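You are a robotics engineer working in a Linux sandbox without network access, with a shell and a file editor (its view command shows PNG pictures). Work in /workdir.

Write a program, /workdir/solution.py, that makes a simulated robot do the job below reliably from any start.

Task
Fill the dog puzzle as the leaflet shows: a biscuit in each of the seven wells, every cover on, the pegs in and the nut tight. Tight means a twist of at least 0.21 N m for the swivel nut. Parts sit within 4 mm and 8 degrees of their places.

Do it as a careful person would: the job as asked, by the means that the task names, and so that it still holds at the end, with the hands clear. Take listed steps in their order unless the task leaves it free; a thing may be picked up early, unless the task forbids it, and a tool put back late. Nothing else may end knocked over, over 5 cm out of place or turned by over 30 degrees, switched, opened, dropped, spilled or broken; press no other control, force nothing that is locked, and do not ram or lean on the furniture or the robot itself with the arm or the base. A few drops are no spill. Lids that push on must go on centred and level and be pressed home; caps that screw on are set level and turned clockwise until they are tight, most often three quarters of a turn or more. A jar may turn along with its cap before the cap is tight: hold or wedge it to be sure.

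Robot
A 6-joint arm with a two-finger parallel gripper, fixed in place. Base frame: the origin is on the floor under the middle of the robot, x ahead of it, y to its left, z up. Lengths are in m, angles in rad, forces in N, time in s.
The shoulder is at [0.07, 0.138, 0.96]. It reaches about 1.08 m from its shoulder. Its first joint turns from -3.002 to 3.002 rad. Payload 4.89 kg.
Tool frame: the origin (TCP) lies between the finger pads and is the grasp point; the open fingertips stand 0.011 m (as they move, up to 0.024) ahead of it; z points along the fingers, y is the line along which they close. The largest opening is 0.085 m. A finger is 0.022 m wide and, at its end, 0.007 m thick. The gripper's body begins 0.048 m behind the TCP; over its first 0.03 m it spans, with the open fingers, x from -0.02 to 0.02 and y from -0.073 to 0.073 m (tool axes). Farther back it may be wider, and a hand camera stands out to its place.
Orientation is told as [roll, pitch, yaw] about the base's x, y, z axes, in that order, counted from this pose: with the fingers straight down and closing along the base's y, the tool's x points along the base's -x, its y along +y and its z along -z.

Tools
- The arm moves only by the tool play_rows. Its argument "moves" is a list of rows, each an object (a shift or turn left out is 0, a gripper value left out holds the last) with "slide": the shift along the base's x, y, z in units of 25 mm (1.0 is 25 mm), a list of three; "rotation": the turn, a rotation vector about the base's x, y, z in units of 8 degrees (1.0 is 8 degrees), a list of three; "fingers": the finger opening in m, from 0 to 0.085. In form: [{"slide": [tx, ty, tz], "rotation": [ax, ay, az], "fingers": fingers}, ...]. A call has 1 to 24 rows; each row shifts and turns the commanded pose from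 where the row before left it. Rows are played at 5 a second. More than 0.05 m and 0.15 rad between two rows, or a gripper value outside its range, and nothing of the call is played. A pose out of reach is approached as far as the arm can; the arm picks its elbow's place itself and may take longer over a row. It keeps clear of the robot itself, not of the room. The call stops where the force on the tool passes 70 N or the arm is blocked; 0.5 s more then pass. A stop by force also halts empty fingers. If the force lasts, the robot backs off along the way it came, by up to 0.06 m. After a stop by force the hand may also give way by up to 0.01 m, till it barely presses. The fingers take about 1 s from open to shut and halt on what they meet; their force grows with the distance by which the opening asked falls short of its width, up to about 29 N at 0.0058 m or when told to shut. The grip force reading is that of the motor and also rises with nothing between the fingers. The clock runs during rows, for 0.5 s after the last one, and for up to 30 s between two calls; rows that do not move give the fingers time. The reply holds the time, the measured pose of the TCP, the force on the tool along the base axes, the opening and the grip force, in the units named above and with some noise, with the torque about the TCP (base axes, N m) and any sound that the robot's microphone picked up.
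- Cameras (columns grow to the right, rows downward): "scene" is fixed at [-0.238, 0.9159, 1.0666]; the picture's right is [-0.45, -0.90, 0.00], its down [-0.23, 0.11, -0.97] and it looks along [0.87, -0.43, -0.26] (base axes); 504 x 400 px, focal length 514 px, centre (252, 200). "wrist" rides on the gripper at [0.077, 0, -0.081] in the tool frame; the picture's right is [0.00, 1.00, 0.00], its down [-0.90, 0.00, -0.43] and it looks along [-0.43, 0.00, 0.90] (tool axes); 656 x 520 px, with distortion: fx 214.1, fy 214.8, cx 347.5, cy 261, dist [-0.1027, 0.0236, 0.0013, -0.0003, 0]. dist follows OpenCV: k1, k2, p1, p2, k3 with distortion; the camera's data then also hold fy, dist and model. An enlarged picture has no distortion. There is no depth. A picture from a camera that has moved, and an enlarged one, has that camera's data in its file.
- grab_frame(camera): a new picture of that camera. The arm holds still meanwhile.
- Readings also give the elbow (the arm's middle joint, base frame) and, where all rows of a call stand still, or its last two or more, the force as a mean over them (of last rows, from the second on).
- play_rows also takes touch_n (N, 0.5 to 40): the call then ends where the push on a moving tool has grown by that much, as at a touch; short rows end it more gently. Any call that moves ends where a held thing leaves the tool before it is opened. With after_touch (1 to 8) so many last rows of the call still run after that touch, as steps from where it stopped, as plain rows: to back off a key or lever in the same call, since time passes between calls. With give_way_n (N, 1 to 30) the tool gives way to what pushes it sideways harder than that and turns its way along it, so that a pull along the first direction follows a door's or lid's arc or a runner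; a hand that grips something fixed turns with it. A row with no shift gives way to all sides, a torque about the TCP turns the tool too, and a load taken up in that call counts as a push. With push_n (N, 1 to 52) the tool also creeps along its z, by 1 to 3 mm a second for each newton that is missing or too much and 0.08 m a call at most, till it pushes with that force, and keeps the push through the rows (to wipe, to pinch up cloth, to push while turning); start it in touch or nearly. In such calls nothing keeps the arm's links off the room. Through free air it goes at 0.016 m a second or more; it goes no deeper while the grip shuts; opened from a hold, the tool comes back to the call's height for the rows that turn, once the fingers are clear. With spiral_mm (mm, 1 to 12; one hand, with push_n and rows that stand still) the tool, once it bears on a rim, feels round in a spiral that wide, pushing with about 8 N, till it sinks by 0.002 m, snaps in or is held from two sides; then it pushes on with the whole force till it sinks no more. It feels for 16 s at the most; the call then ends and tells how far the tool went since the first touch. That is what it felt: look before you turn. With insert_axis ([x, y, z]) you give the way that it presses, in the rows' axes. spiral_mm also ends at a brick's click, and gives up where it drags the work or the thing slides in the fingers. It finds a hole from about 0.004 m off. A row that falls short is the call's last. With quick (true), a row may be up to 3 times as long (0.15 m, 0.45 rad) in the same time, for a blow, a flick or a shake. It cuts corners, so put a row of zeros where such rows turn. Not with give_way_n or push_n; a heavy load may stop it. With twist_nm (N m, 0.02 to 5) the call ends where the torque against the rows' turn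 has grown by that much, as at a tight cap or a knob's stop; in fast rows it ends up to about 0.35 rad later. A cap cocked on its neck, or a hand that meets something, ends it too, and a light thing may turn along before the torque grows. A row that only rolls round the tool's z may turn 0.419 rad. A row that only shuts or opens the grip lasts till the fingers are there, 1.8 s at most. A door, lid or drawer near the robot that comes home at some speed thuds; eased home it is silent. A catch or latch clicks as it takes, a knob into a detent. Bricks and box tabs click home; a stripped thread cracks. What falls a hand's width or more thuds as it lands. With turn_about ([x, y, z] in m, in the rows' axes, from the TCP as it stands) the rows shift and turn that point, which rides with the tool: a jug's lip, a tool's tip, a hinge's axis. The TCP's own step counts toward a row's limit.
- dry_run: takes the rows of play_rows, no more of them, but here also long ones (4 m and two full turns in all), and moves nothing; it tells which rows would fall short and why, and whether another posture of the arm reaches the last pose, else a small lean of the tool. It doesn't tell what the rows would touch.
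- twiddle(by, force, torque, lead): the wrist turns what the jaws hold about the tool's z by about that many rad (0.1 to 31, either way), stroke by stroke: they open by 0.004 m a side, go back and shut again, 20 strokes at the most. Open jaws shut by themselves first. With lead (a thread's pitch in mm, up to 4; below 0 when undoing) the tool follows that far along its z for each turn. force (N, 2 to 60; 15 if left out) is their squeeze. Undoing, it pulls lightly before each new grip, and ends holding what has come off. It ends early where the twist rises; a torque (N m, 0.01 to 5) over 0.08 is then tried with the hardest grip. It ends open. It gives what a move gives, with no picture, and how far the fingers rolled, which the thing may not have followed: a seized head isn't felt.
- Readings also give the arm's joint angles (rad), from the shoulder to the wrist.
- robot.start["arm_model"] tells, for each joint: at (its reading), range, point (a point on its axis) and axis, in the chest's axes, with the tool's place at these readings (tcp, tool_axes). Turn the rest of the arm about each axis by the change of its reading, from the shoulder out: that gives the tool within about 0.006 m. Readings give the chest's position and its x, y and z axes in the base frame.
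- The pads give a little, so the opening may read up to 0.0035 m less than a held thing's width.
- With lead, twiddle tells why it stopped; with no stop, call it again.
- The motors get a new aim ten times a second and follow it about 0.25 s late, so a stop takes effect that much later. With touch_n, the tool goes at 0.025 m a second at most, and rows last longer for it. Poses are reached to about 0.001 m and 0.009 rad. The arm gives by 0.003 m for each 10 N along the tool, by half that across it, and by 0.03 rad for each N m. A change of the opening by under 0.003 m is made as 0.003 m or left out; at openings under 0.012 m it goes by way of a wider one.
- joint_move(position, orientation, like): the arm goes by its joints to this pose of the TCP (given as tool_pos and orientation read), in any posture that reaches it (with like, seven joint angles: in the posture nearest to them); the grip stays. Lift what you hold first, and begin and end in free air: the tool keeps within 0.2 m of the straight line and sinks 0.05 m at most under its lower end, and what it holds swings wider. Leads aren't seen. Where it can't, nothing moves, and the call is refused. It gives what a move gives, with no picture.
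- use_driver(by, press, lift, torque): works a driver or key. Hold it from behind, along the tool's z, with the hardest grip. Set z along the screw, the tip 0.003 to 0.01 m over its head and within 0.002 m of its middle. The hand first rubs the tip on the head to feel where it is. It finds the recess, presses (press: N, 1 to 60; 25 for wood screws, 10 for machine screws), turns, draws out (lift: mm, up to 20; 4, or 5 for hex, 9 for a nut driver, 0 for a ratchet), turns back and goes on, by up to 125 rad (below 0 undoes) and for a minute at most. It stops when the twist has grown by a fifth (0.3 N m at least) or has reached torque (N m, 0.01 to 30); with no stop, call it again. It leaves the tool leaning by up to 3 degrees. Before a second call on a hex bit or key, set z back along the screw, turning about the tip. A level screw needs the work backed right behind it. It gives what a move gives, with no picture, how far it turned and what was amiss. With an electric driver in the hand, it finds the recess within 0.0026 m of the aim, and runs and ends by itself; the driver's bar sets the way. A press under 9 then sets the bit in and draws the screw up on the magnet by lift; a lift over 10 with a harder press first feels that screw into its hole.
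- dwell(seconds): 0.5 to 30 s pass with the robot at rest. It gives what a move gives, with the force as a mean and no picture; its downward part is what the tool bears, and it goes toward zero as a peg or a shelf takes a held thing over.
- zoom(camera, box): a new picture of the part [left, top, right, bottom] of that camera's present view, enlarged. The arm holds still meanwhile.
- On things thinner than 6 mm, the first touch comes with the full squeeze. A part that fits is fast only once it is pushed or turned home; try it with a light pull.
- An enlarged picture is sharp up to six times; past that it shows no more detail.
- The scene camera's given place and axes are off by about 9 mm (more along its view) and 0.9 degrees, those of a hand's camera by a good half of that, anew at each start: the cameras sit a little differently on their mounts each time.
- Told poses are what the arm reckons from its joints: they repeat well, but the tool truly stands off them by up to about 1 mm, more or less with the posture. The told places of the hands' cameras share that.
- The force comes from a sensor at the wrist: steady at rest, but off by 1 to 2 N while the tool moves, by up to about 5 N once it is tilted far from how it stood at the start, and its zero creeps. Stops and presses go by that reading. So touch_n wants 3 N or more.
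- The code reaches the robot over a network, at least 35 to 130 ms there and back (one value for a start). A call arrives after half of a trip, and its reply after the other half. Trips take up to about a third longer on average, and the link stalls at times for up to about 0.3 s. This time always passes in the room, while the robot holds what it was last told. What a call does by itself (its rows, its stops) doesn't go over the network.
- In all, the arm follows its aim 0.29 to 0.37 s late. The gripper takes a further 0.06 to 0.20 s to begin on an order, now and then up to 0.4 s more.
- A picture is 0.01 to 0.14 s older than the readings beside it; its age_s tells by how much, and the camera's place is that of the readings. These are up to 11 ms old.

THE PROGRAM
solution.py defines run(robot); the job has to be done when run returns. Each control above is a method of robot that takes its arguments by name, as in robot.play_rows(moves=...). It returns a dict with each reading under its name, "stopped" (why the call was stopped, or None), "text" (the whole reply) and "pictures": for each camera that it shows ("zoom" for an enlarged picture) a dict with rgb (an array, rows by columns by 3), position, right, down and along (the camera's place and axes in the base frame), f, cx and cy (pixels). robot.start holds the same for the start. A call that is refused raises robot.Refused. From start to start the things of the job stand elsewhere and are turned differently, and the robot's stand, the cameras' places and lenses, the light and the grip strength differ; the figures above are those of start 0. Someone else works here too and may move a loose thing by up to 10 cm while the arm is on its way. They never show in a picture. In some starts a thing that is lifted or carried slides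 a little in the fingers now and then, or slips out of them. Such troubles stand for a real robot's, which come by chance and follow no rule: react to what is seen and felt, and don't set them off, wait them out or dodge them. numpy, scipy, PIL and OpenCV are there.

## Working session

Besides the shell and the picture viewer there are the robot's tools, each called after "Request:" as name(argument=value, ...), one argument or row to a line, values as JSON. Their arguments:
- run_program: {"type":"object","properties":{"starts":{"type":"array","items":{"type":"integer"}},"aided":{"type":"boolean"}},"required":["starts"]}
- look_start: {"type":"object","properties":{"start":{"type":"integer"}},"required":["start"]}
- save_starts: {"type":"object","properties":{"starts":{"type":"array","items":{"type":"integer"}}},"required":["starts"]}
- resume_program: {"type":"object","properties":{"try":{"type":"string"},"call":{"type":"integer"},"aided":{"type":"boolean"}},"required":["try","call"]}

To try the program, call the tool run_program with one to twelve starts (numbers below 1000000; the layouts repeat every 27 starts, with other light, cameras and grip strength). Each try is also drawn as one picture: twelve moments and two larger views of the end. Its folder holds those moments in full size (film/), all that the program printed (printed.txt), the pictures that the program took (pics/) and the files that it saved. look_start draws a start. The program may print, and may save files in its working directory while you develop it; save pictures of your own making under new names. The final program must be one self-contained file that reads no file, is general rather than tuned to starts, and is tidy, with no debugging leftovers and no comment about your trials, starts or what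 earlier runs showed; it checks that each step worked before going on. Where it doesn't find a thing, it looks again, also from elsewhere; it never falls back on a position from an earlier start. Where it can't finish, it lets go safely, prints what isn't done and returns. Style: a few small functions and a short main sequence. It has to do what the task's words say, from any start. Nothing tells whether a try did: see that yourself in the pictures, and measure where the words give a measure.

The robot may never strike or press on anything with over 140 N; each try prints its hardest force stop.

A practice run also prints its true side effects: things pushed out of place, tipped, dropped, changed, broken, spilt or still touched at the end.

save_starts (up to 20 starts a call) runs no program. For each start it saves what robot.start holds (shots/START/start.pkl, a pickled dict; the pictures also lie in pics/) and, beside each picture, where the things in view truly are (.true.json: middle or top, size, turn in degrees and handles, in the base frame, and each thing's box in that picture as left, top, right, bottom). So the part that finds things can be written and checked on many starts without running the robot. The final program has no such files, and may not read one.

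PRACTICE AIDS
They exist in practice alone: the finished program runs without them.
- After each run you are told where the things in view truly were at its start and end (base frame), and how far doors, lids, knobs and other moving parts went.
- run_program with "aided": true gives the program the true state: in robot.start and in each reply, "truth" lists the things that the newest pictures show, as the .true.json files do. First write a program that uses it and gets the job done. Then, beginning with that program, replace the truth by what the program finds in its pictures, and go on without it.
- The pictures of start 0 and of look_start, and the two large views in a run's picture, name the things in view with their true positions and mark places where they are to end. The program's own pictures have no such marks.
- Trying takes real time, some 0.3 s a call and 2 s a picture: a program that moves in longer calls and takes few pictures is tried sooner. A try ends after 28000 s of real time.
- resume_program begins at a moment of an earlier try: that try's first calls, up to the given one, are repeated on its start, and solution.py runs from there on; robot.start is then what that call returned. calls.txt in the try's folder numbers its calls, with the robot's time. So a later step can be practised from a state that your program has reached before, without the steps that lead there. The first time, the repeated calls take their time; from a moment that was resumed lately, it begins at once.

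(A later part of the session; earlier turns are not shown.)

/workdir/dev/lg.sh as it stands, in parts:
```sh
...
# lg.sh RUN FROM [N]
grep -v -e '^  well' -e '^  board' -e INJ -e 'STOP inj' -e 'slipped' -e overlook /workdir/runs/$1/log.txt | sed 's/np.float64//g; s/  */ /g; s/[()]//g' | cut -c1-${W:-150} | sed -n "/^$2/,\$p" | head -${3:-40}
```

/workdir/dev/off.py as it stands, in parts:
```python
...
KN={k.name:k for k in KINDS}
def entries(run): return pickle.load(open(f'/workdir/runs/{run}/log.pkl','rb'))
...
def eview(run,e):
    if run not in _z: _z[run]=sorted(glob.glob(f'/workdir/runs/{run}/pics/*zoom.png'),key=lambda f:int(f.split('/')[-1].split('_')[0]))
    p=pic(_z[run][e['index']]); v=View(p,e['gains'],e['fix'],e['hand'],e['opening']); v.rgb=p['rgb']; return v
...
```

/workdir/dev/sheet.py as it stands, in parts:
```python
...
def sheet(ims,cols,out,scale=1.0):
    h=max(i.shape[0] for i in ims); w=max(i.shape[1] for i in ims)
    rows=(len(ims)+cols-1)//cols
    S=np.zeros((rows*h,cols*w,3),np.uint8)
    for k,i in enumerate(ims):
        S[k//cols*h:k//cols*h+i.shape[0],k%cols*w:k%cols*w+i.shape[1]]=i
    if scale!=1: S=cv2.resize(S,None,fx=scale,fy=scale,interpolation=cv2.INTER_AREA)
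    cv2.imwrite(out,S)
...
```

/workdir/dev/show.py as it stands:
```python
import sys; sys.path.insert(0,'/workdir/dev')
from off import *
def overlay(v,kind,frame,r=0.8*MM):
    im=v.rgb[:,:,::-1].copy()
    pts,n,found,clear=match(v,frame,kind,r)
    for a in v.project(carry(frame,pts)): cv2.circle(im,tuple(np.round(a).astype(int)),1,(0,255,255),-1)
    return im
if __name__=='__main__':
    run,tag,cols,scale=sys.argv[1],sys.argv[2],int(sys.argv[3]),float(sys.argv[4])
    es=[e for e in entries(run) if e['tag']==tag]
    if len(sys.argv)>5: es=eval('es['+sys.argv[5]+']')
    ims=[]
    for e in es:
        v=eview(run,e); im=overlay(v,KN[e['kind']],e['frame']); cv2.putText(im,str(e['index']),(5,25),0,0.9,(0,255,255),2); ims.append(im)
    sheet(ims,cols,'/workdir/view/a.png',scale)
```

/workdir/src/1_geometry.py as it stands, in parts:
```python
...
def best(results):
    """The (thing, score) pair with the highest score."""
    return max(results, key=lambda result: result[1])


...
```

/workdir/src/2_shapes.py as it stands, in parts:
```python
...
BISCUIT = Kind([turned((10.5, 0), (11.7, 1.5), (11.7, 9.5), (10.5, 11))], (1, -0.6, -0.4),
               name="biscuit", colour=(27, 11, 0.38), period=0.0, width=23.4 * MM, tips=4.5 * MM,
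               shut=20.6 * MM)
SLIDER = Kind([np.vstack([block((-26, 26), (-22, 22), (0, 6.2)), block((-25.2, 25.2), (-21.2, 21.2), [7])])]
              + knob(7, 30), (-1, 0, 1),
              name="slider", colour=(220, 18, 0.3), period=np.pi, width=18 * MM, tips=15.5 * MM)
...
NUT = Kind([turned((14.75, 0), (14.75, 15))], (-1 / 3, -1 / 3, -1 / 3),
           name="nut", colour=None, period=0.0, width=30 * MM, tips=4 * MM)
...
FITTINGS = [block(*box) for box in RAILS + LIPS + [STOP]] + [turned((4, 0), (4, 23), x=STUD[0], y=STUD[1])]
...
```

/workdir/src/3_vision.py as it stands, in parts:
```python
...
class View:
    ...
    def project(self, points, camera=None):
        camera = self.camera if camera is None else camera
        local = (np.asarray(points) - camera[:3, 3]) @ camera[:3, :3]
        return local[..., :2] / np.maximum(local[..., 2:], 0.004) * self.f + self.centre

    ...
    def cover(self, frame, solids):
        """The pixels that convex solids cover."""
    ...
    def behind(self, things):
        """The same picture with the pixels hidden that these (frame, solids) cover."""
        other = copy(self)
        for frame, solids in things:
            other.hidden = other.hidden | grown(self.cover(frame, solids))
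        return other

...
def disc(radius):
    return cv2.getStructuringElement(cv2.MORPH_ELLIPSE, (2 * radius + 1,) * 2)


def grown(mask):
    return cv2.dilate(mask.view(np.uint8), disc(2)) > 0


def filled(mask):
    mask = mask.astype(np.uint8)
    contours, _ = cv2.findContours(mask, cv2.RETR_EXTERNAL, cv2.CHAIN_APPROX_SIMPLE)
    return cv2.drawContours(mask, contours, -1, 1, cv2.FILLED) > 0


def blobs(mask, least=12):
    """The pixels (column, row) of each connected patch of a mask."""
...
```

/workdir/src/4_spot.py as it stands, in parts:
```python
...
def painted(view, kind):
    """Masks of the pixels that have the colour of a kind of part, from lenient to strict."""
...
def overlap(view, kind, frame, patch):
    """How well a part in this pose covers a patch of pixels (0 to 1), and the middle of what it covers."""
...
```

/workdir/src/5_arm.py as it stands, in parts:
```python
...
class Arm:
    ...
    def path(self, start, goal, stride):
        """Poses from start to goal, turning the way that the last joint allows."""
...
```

Request:
run_program(
  starts=[8,10,11,13,39,43,45,29],
)

```text
start 8: the program ran to its end; ended at 1279 s after 710 calls; force stops 0; side effects: none; picture: runs/018_start8/film.png
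truly, at the start (base frame, m): dog puzzle board middle [0.607, 0.53, 0.765], turned -36.0 degrees; dog biscuit middle [0.313, 0.839, 0.749], turned -47.0 degrees; dog biscuit middle [0.334, 0.789, 0.749], turned -27.0 degrees; dog biscuit middle [0.355, 0.739, 0.749], turned -7.0 degrees; dog biscuit middle [0.376, 0.689, 0.749], turned 13.0 degrees; dog biscuit middle [0.372, 0.834, 0.749], turned 33.0 degrees; dog biscuit middle [0.393, 0.784, 0.749], turned 53.0 degrees; dog biscuit middle [0.414, 0.735, 0.749], turned 73.0 degrees; puzzle slider middle [0.888, 0.451, 0.755], turned -179.0 degrees; puzzle slider middle [1.016, 0.343, 0.755], turned -19.0 degrees; swivel bone middle [0.269, 0.612, 0.745], turned 142.0 degrees; locking peg middle [0.93, 0.366, 0.762], turned -65.0 degrees; locking peg middle [0.567, 0.295, 0.762], turned -6.0 degrees; locking peg middle [0.763, 0.358, 0.762], turned 31.0 degrees; round lid middle [0.677, 0.284, 0.757], turned 24.0 degrees; square lid middle [0.51, 0.347, 0.757], turned 105.0 degrees
truly, at the end (base frame, m): dog puzzle board middle [0.606, 0.53, 0.765], turned -36.0 degrees; puzzle slider middle [0.602, 0.456, 0.782], turned 144.0 degrees; puzzle slider middle [0.536, 0.504, 0.782], turned -37.0 degrees; swivel bone middle [0.573, 0.604, 0.772], turned -36.0 degrees; locking peg middle [0.507, 0.527, 0.771], turned -116.0 degrees; locking peg middle [0.632, 0.434, 0.771], turned -58.0 degrees; locking peg middle [0.522, 0.642, 0.781], turned -148.0 degrees; round lid middle [0.685, 0.552, 0.778], turned -153.0 degrees; square lid middle [0.681, 0.482, 0.778], turned 144.0 degrees; hexagonal lid middle [0.747, 0.506, 0.778], turned -37.0 degrees; swivel nut middle [0.574, 0.604, 0.792], turned -84.0 degrees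; puzzle leaflet middle [0.78, 0.729, 0.873], turned -41.0 degrees; peg holder middle [0.854, 0.334, 0.749], turned -45.0 degrees; small baking sheet middle [0.369, 0.774, 0.744], turned -67.0 degrees
biscuit 7: the biscuit slipped out of the fingers
biscuit 1: the biscuit slipped out of the fingers
biscuit 1: what looked like a biscuit does not have its shape
biscuit 3: the biscuit slipped out of the fingers
slider 2: the slider slipped out of the fingers
bone: the bone slipped out of the fingers
peg 2: the peg slipped out of the fingers
peg 3: the peg slipped out of the fingers
peg 3: the peg slipped out of the fingers
nut: the nut slipped out of the fingers
round lid: the round lid slipped out of the fingers
round lid: the fingers met something on their way down
square lid: the square lid slipped out of the fingers
square lid: the fingers did not close on the square lid
square lid: the fingers did not close on the square lid
square lid: the fingers met something on their way down
square lid: the square lid slipped out of the fingers
The puzzle is filled and closed.

start 10: the program ran to its end; ended at 1119 s after 630 calls; force stops 0; side effects: none; picture: runs/018_start10/film.png
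truly, at the start (base frame, m): dog puzzle board middle [0.559, 0.523, 0.765], turned 51.0 degrees; dog biscuit middle [0.317, 0.863, 0.749], turned -42.0 degrees; dog biscuit middle [0.342, 0.815, 0.749], turned -22.0 degrees; dog biscuit middle [0.367, 0.768, 0.749], turned -2.0 degrees; dog biscuit middle [0.392, 0.72, 0.749], turned 18.0 degrees; dog biscuit middle [0.376, 0.864, 0.749], turned 38.0 degrees; dog biscuit middle [0.401, 0.816, 0.749], turned 58.0 degrees; dog biscuit middle [0.426, 0.768, 0.749], turned 78.0 degrees; puzzle slider middle [0.884, 0.508, 0.755], turned -141.0 degrees; puzzle slider middle [0.582, 0.27, 0.755], turned 154.0 degrees; swivel bone middle [0.306, 0.587, 0.745], turned 121.0 degrees; locking peg middle [0.835, 0.165, 0.762], turned -95.0 degrees; locking peg middle [0.857, 0.427, 0.762], turned 60.0 degrees; locking peg middle [0.893, 0.159, 0.762], turned -147.0 degrees; round lid middle [0.685, 0.18, 0.757], turned 128.0 degrees; square lid middle [0.728, 0.376, 0.757], turned -134.0 degrees
truly, at the end (base frame, m): dog puzzle board middle [0.559, 0.523, 0.765], turned 51.0 degrees; dog biscuit middle [0.591, 0.662, 0.753], turned -94.0 degrees; dog biscuit middle [0.543, 0.602, 0.753], turned 19.0 degrees; dog biscuit middle [0.612, 0.603, 0.753], turned 10.0 degrees; puzzle slider middle [0.582, 0.453, 0.782], turned -129.0 degrees; puzzle slider middle [0.634, 0.516, 0.782], turned -129.0 degrees; swivel bone middle [0.485, 0.494, 0.772], turned 51.0 degrees; locking peg middle [0.559, 0.423, 0.771], turned -126.0 degrees; locking peg middle [0.657, 0.546, 0.771], turned -159.0 degrees; locking peg middle [0.444, 0.444, 0.781], turned -112.0 degrees; round lid middle [0.685, 0.18, 0.757], turned 128.0 degrees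; square lid middle [0.725, 0.379, 0.757], turned -142.0 degrees; hexagonal lid middle [0.748, 0.285, 0.757], turned 83.0 degrees; swivel nut middle [0.761, 0.323, 0.748], turned -1.0 degrees; puzzle leaflet middle [0.693, 0.822, 0.873], turned -46.0 degrees; peg holder middle [0.819, 0.369, 0.749], turned -45.0 degrees
biscuit 2: the biscuit slipped out of the fingers
biscuit 1: the biscuit slipped out of the fingers
biscuit 7: the biscuit slipped out of the fingers
slider 2: the slider slipped out of the fingers
slider 2: the fingers met something on their way down
peg 2: the peg slipped out of the fingers
peg 3: the peg slipped out of the fingers
nut: the nut slipped out of the fingers
nut: what looked like a nut does not have its shape
nut: what looked like a nut does not have its shape
nut: what looked like a nut does not have its shape
nut: the nut is not where it was
nut: what looked like a nut does not have its shape
nut: what looked like a nut does not have its shape
nut: what looked like a nut does not have its shape
nut: what looked like a nut does not have its shape
nut: the nut is not where it was
nut: what looked like a nut does not have its shape
nut: what looked like a nut does not have its shape
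nut: the nut is not where it was
nut: what looked like a nut does not have its shape
Stopped: nut could not be put in
Not done: nut, round lid, square lid, hexagonal lid.

start 11: the program crashed; ended at 2202 s after 1236 calls; force stops 0; side effects: none; picture: runs/018_start11/film.png
truly, at the start (base frame, m): dog puzzle board middle [0.619, 0.046, 0.765], turned -91.0 degrees; dog biscuit middle [0.65, 0.439, 0.749], turned -56.0 degrees; dog biscuit middle [0.664, 0.386, 0.749], turned -36.0 degrees; dog biscuit middle [0.677, 0.334, 0.749], turned -16.0 degrees; dog biscuit middle [0.691, 0.282, 0.749], turned 4.0 degrees; dog biscuit middle [0.708, 0.426, 0.749], turned 24.0 degrees; dog biscuit middle [0.722, 0.373, 0.749], turned 44.0 degrees; dog biscuit middle [0.735, 0.321, 0.749], turned 64.0 degrees; puzzle slider middle [0.598, -0.199, 0.755], turned 110.0 degrees; puzzle slider middle [0.435, 0.117, 0.755], turned 30.0 degrees; swivel bone middle [0.492, 0.46, 0.745], turned -19.0 degrees; locking peg middle [0.456, -0.161, 0.762], turned 68.0 degrees; locking peg middle [0.609, -0.14, 0.762], turned -91.0 degrees; locking peg middle [0.45, -0.201, 0.762], turned 167.0 degrees; round lid middle [0.59, -0.32, 0.757], turned 79.0 degrees; square lid middle [0.805, -0.147, 0.757], turned 51.0 degrees
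truly, at the end (base frame, m): dog puzzle board middle [0.604, 0.047, 0.765], turned -85.0 degrees; dog biscuit middle [0.548, 0.0, 0.757], turned -77.0 degrees; dog biscuit middle [0.678, -0.079, 0.753], turned -55.0 degrees; dog biscuit middle [0.634, 0.16, 0.757], turned 170.0 degrees; dog biscuit middle [0.641, 0.084, 0.757], turned -148.0 degrees; dog biscuit middle [0.539, 0.082, 0.757], turned -2.0 degrees; dog biscuit middle [0.672, 0.0, 0.753], turned 17.0 degrees; dog biscuit middle [0.618, -0.042, 0.753], turned 33.0 degrees; puzzle slider middle [0.598, -0.199, 0.755], turned 110.0 degrees; puzzle slider middle [0.435, 0.117, 0.755], turned 30.0 degrees; swivel bone middle [0.492, 0.46, 0.745], turned -19.0 degrees; locking peg middle [0.456, -0.161, 0.762], turned 68.0 degrees; locking peg middle [0.609, -0.14, 0.762], turned -91.0 degrees; locking peg middle [0.45, -0.201, 0.762], turned 167.0 degrees; round lid middle [0.59, -0.32, 0.757], turned 79.0 degrees; square lid middle [0.805, -0.147, 0.757], turned 51.0 degrees
biscuit 7: the biscuit slipped out of the fingers
biscuit 6: the biscuit slipped out of the fingers
biscuit 5: the biscuit could not be gripped where it lay
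biscuit 4: the biscuit slipped out of the fingers
biscuit 3: no biscuit was found
biscuit 3: what looked like a biscuit does not have its shape
biscuit 3: what looked like a biscuit does not have its shape
biscuit 3: what looked like a biscuit does not have its shape
biscuit 3: what looked like a biscuit does not have its shape
biscuit 3: what looked like a biscuit does not have its shape
biscuit 3: what looked like a biscuit does not have its shape
Stopped: dev cap
Traceback (most recent call last):
  File "solution.py", line 1756, in run
    _run2(robot)
    ~~~~~^^^^^^^
  File "solution.py", line 1717, in run
    _run(robot if QUIET else Recorder(robot))
    ~~~~^^^^^^^^^^^^^^^^^^^^^^^^^^^^^^^^^^^^^
  File "solution.py", line 1662, in run
    withdraw(handler)
    ~~~~~~~~^^^^^^^^^
  File "solution.py", line 1650, in withdraw
    handler.arm.move(handler.hover(handler.arm.hand))
    ~~~~~~~~~~~~~~~~^^^^^^^^^^^^^^^^^^^^^^^^^^^^^^^^^
  File "solution.py", line 696, in move
    return self.play(rows, **options)
           ~~~~~~~~~^^^^^^^^^^^^^^^^^
  File "solution.py", line 1744, in play
    return _play(self, rows, **options)
  File "solution.py", line 682, in play
    reply = self.note(self.robot.play_rows(moves=rows[first:first + 24], **options))
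  File "solution.py", line 640, in note
    if self.clock > CAP: raise Failure("dev cap")  #dev
                         ^^^^^^^^^^^^^^^^^^^^^^^^
<run_path>.Failure: dev cap

start 13: the program ran to its end; ended at 1273 s after 742 calls; force stops 0; side effects: none; picture: runs/018_start13/film.png
truly, at the start (base frame, m): dog puzzle board middle [0.506, 0.513, 0.765], turned 53.0 degrees; dog biscuit middle [0.264, 0.83, 0.749], turned -36.0 degrees; dog biscuit middle [0.294, 0.786, 0.749], turned -16.0 degrees; dog biscuit middle [0.324, 0.741, 0.749], turned 4.0 degrees; dog biscuit middle [0.354, 0.696, 0.749], turned 24.0 degrees; dog biscuit middle [0.323, 0.837, 0.749], turned 44.0 degrees; dog biscuit middle [0.353, 0.793, 0.749], turned 64.0 degrees; dog biscuit middle [0.383, 0.748, 0.749], turned 84.0 degrees; puzzle slider middle [0.566, 0.306, 0.755], turned 87.0 degrees; puzzle slider middle [0.647, 0.361, 0.755], turned -78.0 degrees; swivel bone middle [0.151, 0.662, 0.745], turned 86.0 degrees; locking peg middle [0.585, 0.212, 0.762], turned -165.0 degrees; locking peg middle [0.736, 0.123, 0.762], turned 3.0 degrees; locking peg middle [0.82, 0.403, 0.762], turned 47.0 degrees; round lid middle [0.735, 0.466, 0.757], turned 32.0 degrees; square lid middle [0.878, 0.381, 0.757], turned -78.0 degrees
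truly, at the end (base frame, m): dog puzzle board middle [0.506, 0.513, 0.765], turned 53.0 degrees; puzzle slider middle [0.531, 0.443, 0.782], turned -127.0 degrees; puzzle slider middle [0.58, 0.509, 0.782], turned -127.0 degrees; swivel bone middle [0.433, 0.482, 0.772], turned 52.0 degrees; locking peg middle [0.603, 0.538, 0.771], turned -142.0 degrees; locking peg middle [0.394, 0.431, 0.781], turned -59.0 degrees; locking peg middle [0.508, 0.414, 0.771], turned 114.0 degrees; round lid middle [0.485, 0.592, 0.778], turned 40.0 degrees; square lid middle [0.555, 0.588, 0.778], turned -128.0 degrees; hexagonal lid middle [0.532, 0.654, 0.778], turned 112.0 degrees; swivel nut middle [0.432, 0.482, 0.785], turned -66.0 degrees; puzzle leaflet middle [0.837, 0.653, 0.873], turned -47.0 degrees; small baking sheet middle [0.354, 0.773, 0.744], turned -63.0 degrees; peg holder middle [0.783, 0.334, 0.749], turned -45.0 degrees
biscuit 1: the biscuit slipped out of the fingers
biscuit 1: what looked like a biscuit does not have its shape
biscuit 3: what looked like a biscuit does not have its shape
biscuit 3: the biscuit slipped out of the fingers
biscuit 6: the biscuit slipped out of the fingers
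biscuit 7: the biscuit slipped out of the fingers
slider 1: the slider slipped out of the fingers
slider 1: the slider is not in its place
slider 2: the fingers met something on their way down
bone: the bone slipped out of the fingers
peg 2: the peg slipped out of the fingers
peg 3: the peg slipped out of the fingers
nut: the nut slipped out of the fingers
square lid: the square lid slipped out of the fingers
hexagonal lid: the hexagonal lid slipped out of the fingers
The puzzle is filled and closed.

start 39: the program ran to its end; ended at 1127 s after 658 calls; force stops 0; side effects: none; picture: runs/018_start39/film.png
truly, at the start (base frame, m): dog puzzle board middle [0.576, 0.501, 0.765], turned -42.0 degrees; dog biscuit middle [0.321, 0.859, 0.749], turned -26.0 degrees; dog biscuit middle [0.358, 0.82, 0.749], turned -6.0 degrees; dog biscuit middle [0.396, 0.781, 0.749], turned 14.0 degrees; dog biscuit middle [0.433, 0.742, 0.749], turned 34.0 degrees; dog biscuit middle [0.378, 0.876, 0.749], turned 54.0 degrees; dog biscuit middle [0.415, 0.837, 0.749], turned 74.0 degrees; dog biscuit middle [0.453, 0.798, 0.749], turned 94.0 degrees; puzzle slider middle [0.663, 0.265, 0.755], turned -130.0 degrees; puzzle slider middle [0.881, 0.527, 0.755], turned -179.0 degrees; swivel bone middle [0.256, 0.73, 0.745], turned -73.0 degrees; locking peg middle [0.523, 0.358, 0.762], turned 104.0 degrees; locking peg middle [0.822, 0.485, 0.762], turned -44.0 degrees; locking peg middle [0.734, 0.215, 0.762], turned 167.0 degrees; round lid middle [0.811, 0.277, 0.757], turned -85.0 degrees; square lid middle [0.804, 0.153, 0.757], turned 138.0 degrees
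truly, at the end (base frame, m): dog puzzle board middle [0.576, 0.501, 0.765], turned -42.0 degrees; puzzle slider middle [0.565, 0.427, 0.782], turned -42.0 degrees; puzzle slider middle [0.503, 0.482, 0.782], turned 138.0 degrees; swivel bone middle [0.551, 0.577, 0.772], turned -41.0 degrees; locking peg middle [0.593, 0.403, 0.771], turned 32.0 degrees; locking peg middle [0.502, 0.619, 0.781], turned -24.0 degrees; locking peg middle [0.476, 0.507, 0.771], turned -38.0 degrees; round lid middle [0.656, 0.515, 0.778], turned -4.0 degrees; square lid middle [0.646, 0.446, 0.778], turned 138.0 degrees; hexagonal lid middle [0.713, 0.463, 0.778], turned -42.0 degrees; swivel nut middle [0.55, 0.577, 0.792], turned 147.0 degrees; puzzle leaflet middle [0.726, 0.791, 0.873], turned -51.0 degrees; peg holder middle [0.854, 0.334, 0.749], turned -45.0 degrees; small baking sheet middle [0.397, 0.819, 0.744], turned -46.0 degrees
biscuit 6: the biscuit slipped out of the fingers
biscuit 6: the biscuit slipped out of the fingers
biscuit 6: what looked like a biscuit does not have its shape
biscuit 1: what looked like a biscuit does not have its shape
biscuit 5: the biscuit slipped out of the fingers
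biscuit 3: the biscuit slipped out of the fingers
slider 2: the slider slipped out of the fingers
peg 2: the peg slipped out of the fingers
peg 2: the peg does not go in
peg 2: the peg slipped out of the fingers
peg 3: the peg slipped out of the fingers
nut: the nut slipped out of the fingers
round lid: the round lid slipped out of the fingers
hexagonal lid: the hexagonal lid slipped out of the fingers
The puzzle is filled and closed.

start 43: the program ran to its end; ended at 1458 s after 849 calls; force stops 0; side effects: dp slider on the floor; picture: runs/018_start43/film.png
truly, at the start (base frame, m): dog puzzle board middle [0.453, 0.507, 0.765], turned -43.0 degrees; dog biscuit middle [0.204, 0.842, 0.749], turned -25.0 degrees; dog biscuit middle [0.242, 0.803, 0.749], turned -5.0 degrees; dog biscuit middle [0.28, 0.765, 0.749], turned 15.0 degrees; dog biscuit middle [0.318, 0.726, 0.749], turned 35.0 degrees; dog biscuit middle [0.261, 0.86, 0.749], turned 55.0 degrees; dog biscuit middle [0.299, 0.821, 0.749], turned 75.0 degrees; dog biscuit middle [0.337, 0.783, 0.749], turned 95.0 degrees; puzzle slider middle [0.31, 0.433, 0.755], turned 50.0 degrees; puzzle slider middle [0.57, 0.21, 0.755], turned 1.0 degrees; swivel bone middle [0.235, 0.599, 0.745], turned 40.0 degrees; locking peg middle [0.701, 0.209, 0.762], turned 135.0 degrees; locking peg middle [0.828, 0.421, 0.762], turned 102.0 degrees; locking peg middle [0.928, 0.429, 0.762], turned -134.0 degrees; round lid middle [0.547, 0.299, 0.757], turned 45.0 degrees; square lid middle [0.903, 0.259, 0.757], turned -16.0 degrees
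truly, at the end (base frame, m): dog puzzle board middle [0.453, 0.507, 0.765], turned -43.0 degrees; dog biscuit middle [0.455, 0.559, 0.757], turned -138.0 degrees; dog biscuit middle [0.522, 0.45, 0.753], turned -38.0 degrees; dog biscuit middle [0.59, 0.464, 0.753], turned 9.0 degrees; dog biscuit middle [0.402, 0.608, 0.757], turned 133.0 degrees; dog biscuit middle [0.381, 0.49, 0.757], turned 46.0 degrees; dog biscuit middle [0.539, 0.52, 0.753], turned 71.0 degrees; puzzle slider middle [0.439, 0.433, 0.782], turned -43.0 degrees; puzzle slider middle [0.129, 0.239, 0.015], turned 25.0 degrees; swivel bone middle [0.235, 0.599, 0.745], turned 40.0 degrees; locking peg middle [0.701, 0.209, 0.762], turned 135.0 degrees; locking peg middle [0.828, 0.421, 0.762], turned 102.0 degrees; locking peg middle [0.928, 0.429, 0.762], turned -134.0 degrees; round lid middle [0.547, 0.299, 0.757], turned 45.0 degrees; square lid middle [0.903, 0.259, 0.757], turned -16.0 degrees; hexagonal lid middle [0.694, 0.129, 0.757], turned 22.0 degrees
biscuit 1: the biscuit slipped out of the fingers
biscuit 5: the fingers did not close on the biscuit
biscuit 4: the biscuit slipped out of the fingers
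biscuit 3: the biscuit slipped out of the fingers
slider 2: the slider slipped out of the fingers
slider 2: no slider was found
slider 2: no slider was found
slider 2: the slider is not in its place
slider 2: no slider was found
slider 2: no slider was found
slider 2: no slider was found
slider 2: no slider was found
slider 2: no slider was found
slider 2: what looked like a slider does not have its shape
slider 2: no slider was found
slider 2: no slider was found
slider 2: what looked like a slider does not have its shape
slider 2: no slider was found
Stopped: slider 2 could not be put in
Not done: slider 2, bone, peg 1, peg 2, peg 3, nut, round lid, square lid, hexagonal lid.

start 45: the program ran to its end; ended at 1148 s after 686 calls; force stops 0; side effects: none; picture: runs/018_start45/film.png
truly, at the start (base frame, m): dog puzzle board middle [0.618, 0.182, 0.765], turned 104.0 degrees; dog biscuit middle [0.683, 0.593, 0.749], turned -70.0 degrees; dog biscuit middle [0.683, 0.539, 0.749], turned -50.0 degrees; dog biscuit middle [0.683, 0.485, 0.749], turned -30.0 degrees; dog biscuit middle [0.683, 0.431, 0.749], turned -10.0 degrees; dog biscuit middle [0.736, 0.566, 0.749], turned 10.0 degrees; dog biscuit middle [0.736, 0.512, 0.749], turned 30.0 degrees; dog biscuit middle [0.736, 0.458, 0.749], turned 50.0 degrees; puzzle slider middle [0.57, -0.079, 0.755], turned 177.0 degrees; puzzle slider middle [0.485, -0.107, 0.755], turned 121.0 degrees; swivel bone middle [0.528, 0.583, 0.745], turned -135.0 degrees; locking peg middle [0.646, -0.106, 0.762], turned 37.0 degrees; locking peg middle [0.46, -0.234, 0.762], turned -72.0 degrees; locking peg middle [0.792, -0.07, 0.762], turned -59.0 degrees; round lid middle [0.686, -0.327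, 0.757], turned -121.0 degrees; square lid middle [0.519, -0.24, 0.757], turned -10.0 degrees
truly, at the end (base frame, m): dog puzzle board middle [0.618, 0.182, 0.765], turned 104.0 degrees; puzzle slider middle [0.669, 0.237, 0.782], turned -76.0 degrees; puzzle slider middle [0.688, 0.157, 0.782], turned 104.0 degrees; swivel bone middle [0.595, 0.105, 0.772], turned 104.0 degrees; locking peg middle [0.66, 0.274, 0.771], turned -159.0 degrees; locking peg middle [0.611, 0.043, 0.781], turned -91.0 degrees; locking peg middle [0.696, 0.12, 0.771], turned -173.0 degrees; round lid middle [0.544, 0.216, 0.778], turned -51.0 degrees; square lid middle [0.591, 0.267, 0.778], turned 13.0 degrees; hexagonal lid middle [0.526, 0.292, 0.778], turned -135.0 degrees; swivel nut middle [0.596, 0.105, 0.792], turned 86.0 degrees; puzzle leaflet middle [0.961, 0.272, 0.873], turned -107.0 degrees; peg holder middle [0.74, -0.118, 0.749], turned -90.0 degrees; small baking sheet middle [0.71, 0.512, 0.744], turned -90.0 degrees
biscuit 3: the biscuit slipped out of the fingers
biscuit 3: what looked like a biscuit does not have its shape
biscuit 4: the biscuit slipped out of the fingers
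biscuit 7: what looked like a biscuit does not have its shape
biscuit 6: the biscuit slipped out of the fingers
slider 2: the slider slipped out of the fingers
slider 2: the slider is not in its place
slider 2: the fingers met something on their way down
bone: the bone slipped out of the fingers
peg 1: the peg slipped out of the fingers
peg 2: the peg slipped out of the fingers
nut: the nut slipped out of the fingers
round lid: the round lid slipped out of the fingers
round lid: the fingers did not close on the round lid
square lid: the square lid slipped out of the fingers
The puzzle is filled and closed.

start 29: the program ran to its end; ended at 1382 s after 768 calls; force stops 0; side effects: none; picture: runs/018_start29/film.png
truly, at the start (base frame, m): dog puzzle board middle [0.564, 0.449, 0.765], turned -131.0 degrees; dog biscuit middle [0.322, 0.726, 0.749], turned -15.0 degrees; dog biscuit middle [0.365, 0.694, 0.749], turned 5.0 degrees; dog biscuit middle [0.409, 0.663, 0.749], turned 25.0 degrees; dog biscuit middle [0.453, 0.632, 0.749], turned 45.0 degrees; dog biscuit middle [0.374, 0.753, 0.749], turned 65.0 degrees; dog biscuit middle [0.418, 0.722, 0.749], turned 85.0 degrees; dog biscuit middle [0.462, 0.69, 0.749], turned 105.0 degrees; puzzle slider middle [0.896, 0.055, 0.755], turned -86.0 degrees; puzzle slider middle [0.579, 0.213, 0.755], turned 113.0 degrees; swivel bone middle [0.308, 0.52, 0.745], turned 55.0 degrees; locking peg middle [0.622, 0.294, 0.762], turned 61.0 degrees; locking peg middle [0.79, 0.412, 0.762], turned 144.0 degrees; locking peg middle [0.702, 0.214, 0.762], turned 33.0 degrees; round lid middle [0.844, 0.373, 0.757], turned -111.0 degrees; square lid middle [0.965, 0.337, 0.757], turned -170.0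 degrees
truly, at the end (base frame, m): dog puzzle board middle [0.565, 0.451, 0.765], turned -131.0 degrees; puzzle slider middle [0.545, 0.523, 0.782], turned -131.0 degrees; puzzle slider middle [0.491, 0.461, 0.782], turned 49.0 degrees; swivel bone middle [0.641, 0.478, 0.772], turned -131.0 degrees; locking peg middle [0.466, 0.433, 0.771], turned 95.0 degrees; locking peg middle [0.569, 0.551, 0.771], turned -100.0 degrees; locking peg middle [0.683, 0.526, 0.781], turned -150.0 degrees; round lid middle [0.58, 0.372, 0.778], turned -101.0 degrees; square lid middle [0.511, 0.381, 0.778], turned -41.0 degrees; hexagonal lid middle [0.528, 0.313, 0.778], turned 109.0 degrees; swivel nut middle [0.641, 0.478, 0.792], turned 104.0 degrees; puzzle leaflet middle [0.855, 0.629, 0.873], turned -58.0 degrees; peg holder middle [0.819, 0.298, 0.749], turned -45.0 degrees; small baking sheet middle [0.403, 0.701, 0.744], turned -35.0 degrees
biscuit 6: the biscuit slipped out of the fingers
biscuit 4: what looked like a biscuit does not have its shape
biscuit 4: what looked like a biscuit does not have its shape
biscuit 1: the biscuit slipped out of the fingers
biscuit 2: what looked like a biscuit does not have its shape
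biscuit 2: what looked like a biscuit does not have its shape
biscuit 2: the biscuit slipped out of the fingers
biscuit 2: what looked like a biscuit does not have its shape
slider 1: the slider slipped out of the fingers
peg 2: the peg slipped out of the fingers
peg 3: the peg slipped out of the fingers
nut: the nut slipped out of the fingers
round lid: the round lid slipped out of the fingers
square lid: the square lid slipped out of the fingers
square lid: the square lid slipped out of the fingers
square lid: the fingers met something on their way down
The puzzle is filled and closed.
```

```bash
cd /workdir; f(){ sed 's/np.float64//g; s/  */ /g; s/[()]//g' runs/$1/log.txt; }; echo == 43; f 018_start43 | sed -n '/^slider 2/,$p' | grep -v -e placed -e search | head -7 | cut -c1-120; echo == 10; f 018_start10 | sed -n '/^nut/,$p' | grep -v -e placed -e overlook -e SETBACK -e INJ | head -16 | cut -c1-190; echo == 11; f 018_start11 | grep -e '^bis' -e felt -e LOST -e examined -e overlook| head -42 | cut -c1-70 | tr '\n' ';'
```

```text
== 43
slider 2 374
 seen [0.5698 0.2102 0.7404] 1.41 0.97 0.96
 grip 17.5 26.5 [0.2992 0.2636 0.3925] roll 8.07 -78.51 lean 0. 0. True
 INJECTED 11 15
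 STOP injected
 LOST [0.331 0.5356 0.8557] 0. 20.5
 SETBACK the slider slipped out of the fingers
== 10
nut 781
 seen [0.9322 0.2306 0.7402] 0. 0.96 0.96
 grip 29. 35.8 [-0.4017 -0.1898 0.1973] roll -6.27 -1.18 lean 0. 0. True
 STOP injected
 LOST [0.6338 0.4061 0.8439] 0. 21.
nut 802
 search [0.69, [0.663, 0.673, 0.757], 0.63, [0.75, 0.321, 0.755]]
 seen [0.6663 0.6785 0.7608] -120. 0.69 0.
nut 826
 search [0.69, [0.663, 0.673, 0.757], 0.63, [0.75, 0.321, 0.755]]
 search [0.69, [0.663, 0.673, 0.757], 0.63, [0.75, 0.321, 0.755], 0.83, [0.338, 0.321, 0.757], 0.6, [0.691, 0.392, 0.757]]
 seen [0.2172 0.2177 0.7402] -0. 0.84 0.45
nut 855
 search [0.69, [0.663, 0.673, 0.757], 0.63, [0.75, 0.321, 0.755], 0.6, [0.691, 0.392, 0.757], 0.84, [0.217, 0.218, 0.748], 0.62, [0.205, 0.504, 0.757]]
 search [0.69, [0.663, 0.673, 0.757], 0.63, [0.75, 0.321, 0.755], 0.6, [0.691, 0.392, 0.757], 0.84, [0.217, 0.218, 0.748], 0.62, [0.205, 0.504, 0.757], 0.82, [0.337, 0.321, 0.757]]
 seen [0.2163 0.2171 0.7402] -0. 0.84 0.45
== 11
biscuit 7 28; LOST [0.6854 0.0835 0.8438] 20.4 0.;biscuit 7 52; overlook [ 0.09 -0.1 ] -0. 0.94;biscuit 6 102; LOST [0.63 0.03 0.84] 20.8 0.1;biscuit 6 122; overlook [-0.46 -0.12] 0.03 0.92; felt biscuit 5 -4.35 [-0.3 0.2 0.3]; felt biscuit 4 -4.04 [-0.3 0.2 0.5]; felt biscuit 6 -4.41 [-0.1 0.2 0.4]; felt biscuit 1 -3.81 [-0.1 -0.4 0.6]; felt biscuit 2 -4.08 [-0.6 0.2 0.7]; felt biscuit 3 14.63 [0. 0.4 0.6]; felt biscuit 3 3.82 [-0.2 0.9 1.7]; felt biscuit 3 3.84 [0.1 0.9 1.1]; felt biscuit 3 3.86 [0. 0.4 1.2]; felt biscuit 3 3.76 [0.4 0.5 1.2]; felt biscuit 3 3.85 [-0.2 0.2 1.2]; felt biscuit 3 3.81 [-0.1 0.1 1.4]; felt biscuit 3 3.93 [0.2 0.4 1.2];biscuit 1 329;biscuit 5 360; examined [0.6946 0.22 0.7497] -91.57 88.32 0.8;biscuit 5 400; overlook [-0.06 -0.19] 0.02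 0.94; felt biscuit 3 3.81 [0.5 0.4 1.8]; felt biscuit 3 3.95 [0.4 0.2 1.6]; felt biscuit 3 3.68 [0.3 0. 1.2]; felt biscuit 3 4.02 [0. 0.5 1.2]; felt biscuit 3 3.78 [-0.3 0.7 1.3]; felt biscuit 3 3.81 [-0.1 0.3 1.2]; felt biscuit 3 3.85 [0.7 0. 1.1]; felt biscuit 3 3.72 [0.1 0.3 1.3]; felt biscuit 4 -3.47 [0.2 0.7 0.8]; felt biscuit 2 -3.91 [-0.9 1.3 3.1]; felt biscuit 5 -4. [0.6 0.5 0.5];biscuit 2 594;biscuit 4 624; examined [0.6947 0.2291 0.7438] -88.21 29.74 0.93; LOST [0.6629 0.0767 0.8447] 20.4 0.;biscuit 4 711;
```

```bash
cd /workdir; python3 - <<'E'
import sys; sys.path.insert(0,'/workdir/dev')
from show import *
import pickle
es=[e for e in entries('018_start10') if e['tag']=='seen' and e['kind']=='nut']
z=sorted(glob.glob('/workdir/runs/018_start10/pics/*zoom.png'),key=lambda f:int(f.split('/')[-1].split('_')[0]))
i=es[1]['index']
ims=[cv2.imread(z[i-1]), overlay(eview('018_start10',es[1]),NUT,es[1]['frame']), overlay(eview('018_start10',es[2]),NUT,es[2]['frame'])]
f=sorted(glob.glob('/workdir/runs/018_start43/film/*'))
ims.append(cv2.resize(cv2.imread(f[5]),ims[0].shape[1::-1]))
sheet(ims,2,'/workdir/view/a.png',0.75); print(f[5])
E
```

```text
/workdir/runs/018_start43/film/05_345s.png
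```

View /workdir/view/a.png

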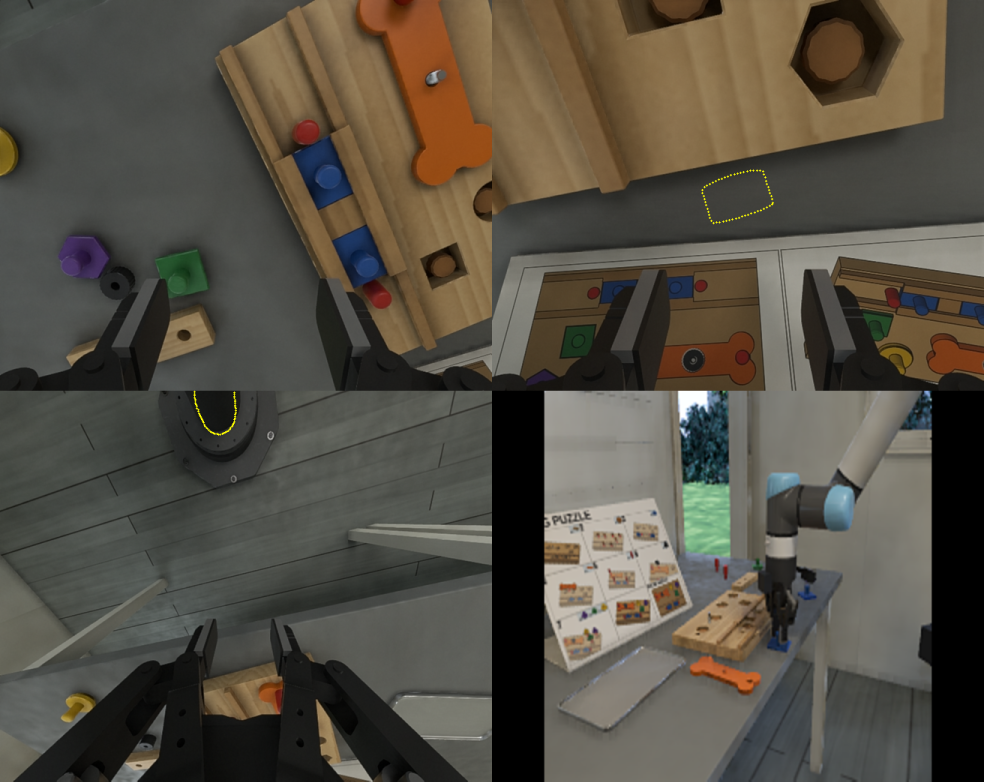

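```bash
cd /workdir; cat > dev/t12.py <<'E'
import sys,re; sys.path.insert(0,'/workdir/dev')
from show import *
import collections
def crisp(view,kind,patch,t):
    mask=np.zeros(view.hue.shape,np.uint8); mask[patch[:,1],patch[:,0]]=1
    border=(mask>cv2.erode(mask,disc(1)))&~grown(view.hidden)
    step=cv2.morphologyEx(view.log@np.float32(kind.contrast),cv2.MORPH_GRADIENT,disc(2))
    return np.percentile(step[border],t) if border.any() else 0
R=collections.defaultdict(list); C=collections.defaultdict(list)
for run in [r.split('/')[-1] for r in sorted(glob.glob('/workdir/runs/01[68]*'))]:
    L=open(f'/workdir/runs/{run}/log.txt').read().split('\n')
    lab=[('does not have' not in L[i+1]) for i,l in enumerate(L) if l.startswith('  seen')]
    es=[e for e in entries(run) if e['tag']=='seen']
    for e,real in zip(es,lab):
        k=KN[e['kind']]
        if k not in (NUT,BISCUIT,SLIDER): continue
        v=eview(run,e)
        op=[(p,overlap(v,k,e['frame'],p)[0]) for m in painted(v,k) for p in blobs(filled(m),30) if len(p)<30000 and np.linalg.norm(p.mean(0)-v.project(e['frame'][:3,3]))<80]
        if op: R[k.name,real].append(round(float(crisp(v,k,best(op)[0],40)),2))
    if run.startswith('018'):
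      for e in entries(run):
        if e['tag']=='placed' and e['kind']!='biscuit':
            k=KN[e['kind']]; v=eview(run,e).behind([(e['board'],FITTINGS[2:4])] if k is SLIDER else [])
            C[k.name].append(round(float(painted(v,k)[0][v.cover(e['frame'],k.solids)&~v.hidden].mean()),2))
for run in [r.split('/')[-1] for r in sorted(glob.glob('/workdir/runs/017*'))]:
    for e in entries(run):
        if e['tag']=='placed' and e['kind']=='nut':
            v=eview(run,e); C['nut'].append(round(float(painted(v,NUT)[0][v.cover(e['frame'],NUT.solids)&~v.hidden].mean()),2))
for k,v in sorted(R.items()): print(k,len(v),sorted(v)[:12] if k[1] else sorted(v)[-22:])
for k,v in C.items(): print(k,len(v),sorted(v)[:14])
E
python3 dev/t12.py 2>&1 | grep -v -i warn; f(){ sed 's/np.float64//g; s/  */ /g; s/[()]//g' runs/$1/log.txt; }; f 018_start8 | sed -n '/^square/,$p' | grep -e examined -e grip -e SETB -e 'put down' -e held | cut -c1-100 | head -22
```

```text
('biscuit', False) 17 [0.01, 0.01, 0.02, 0.02, 0.02, 0.02, 0.03, 0.03, 0.03, 0.03, 0.03, 0.05, 0.09, 0.09, 0.1, 0.11, 0.13]
('biscuit', True) 100 [0.11, 0.16, 0.17, 0.17, 0.18, 0.2, 0.21, 0.34, 0.35, 0.36, 0.36, 0.36]
('nut', False) 11 [0.04, 0.05, 0.06, 0.06, 0.06, 0.07, 0.08, 0.1, 0.34, 0.38, 0.4]
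('nut', True) 19 [0.08, 0.16, 0.19, 0.3, 0.31, 0.31, 0.34, 0.35, 0.35, 0.38, 0.41, 0.42]
('slider', False) 2 [0.03, 0.03]
('slider', True) 50 [0.59, 0.6, 0.6, 0.61, 0.61, 0.63, 0.63, 0.63, 0.65, 0.65, 0.65, 0.65]
slider 23 [0.0, 0.0, 0.0, 0.0, 0.0, 0.0, 0.0, 0.0, 0.0, 0.9, 0.92, 0.93, 0.96, 0.96]
bone 6 [0.97, 0.97, 0.97, 0.97, 0.97, 0.99]
peg 34 [0.67, 0.7, 0.71, 0.74, 0.76, 0.76, 0.77, 0.77, 0.77, 0.77, 0.79, 0.79, 0.79, 0.79]
round lid 10 [0.61, 0.97, 0.97, 0.97, 0.98, 0.98, 0.98, 0.99, 0.99, 0.99]
square lid 11 [0.79, 0.92, 0.92, 0.92, 0.92, 0.92, 0.92, 0.93, 0.93, 0.95, 0.96]
hexagonal lid 11 [0.48, 0.8, 0.87, 0.91, 0.93, 0.94, 0.94, 0.95, 0.95, 0.96, 0.97]
nut 12 [0.77, 0.77, 0.77, 0.77, 0.78, 0.78, 0.79, 0.79, 0.8, 0.8, 0.81, 0.9]
 grip 17.5 44.3 [ 0.3872 0.0439 -0.1466] roll -24.01 10.63 lean 0. 0. True
 SETBACK the square lid slipped out of the fingers
 examined [0.5165 0.3885 0.765 ] -55.69 121.07 0.77
 grip 0. 35.5 [-0.62 0.07 1.25] roll -64.75 -0.69 lean 41.07 44. False
 SETBACK the fingers did not close on the square lid
 examined [0.5141 0.4065 0.7644] -75.32 120.89 0.69
 grip 0. 34.6 [ 0.0913 -0.4282 -0.1675] roll -81.29 38.93 lean 50.89 50. False
 SETBACK the fingers did not close on the square lid
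 examined [0.5222 0.4225 0.7646] -118.02 121.17 0.74
 SETBACK the fingers met something on their way down
 examined [0.5227 0.4232 0.7652] -117.63 121.24 0.76
 grip 42.9 42.7 [-0.59 -0.16 1.11] roll 46.1 -22.12 lean 46.24 55. False
 held [-0.95 0.94 -1.8 -0.08 1.57 -0.15 0.99]
 put down [ 0.01 -1.41 -1.01] [ 1.6 -0.2 1.1]
 grip 17.5 44.1 [-0.3 0.15 -1.18] roll 30.36 -4.34 lean 0. 0. True
 STOP stopped in row 7: the held thing left the tool; the commanded pose is now the measured one
 SETBACK the square lid slipped out of the fingers
 grip 17.5 44.2 [ 0.3253 -0.2733 -0.4861] roll 11.17 -19.34 lean 0. 0. True
 held [-0.82 0.86 -0.01 0. -0. 0.03 0.96]
 grip 17.5 43.8 [ 0.33 0. -0.08] roll -9.63 -3.64 lean 0. 0. True
 held [ 0.01 1.33 0.01 0. -0. 0.32 0.94]
```

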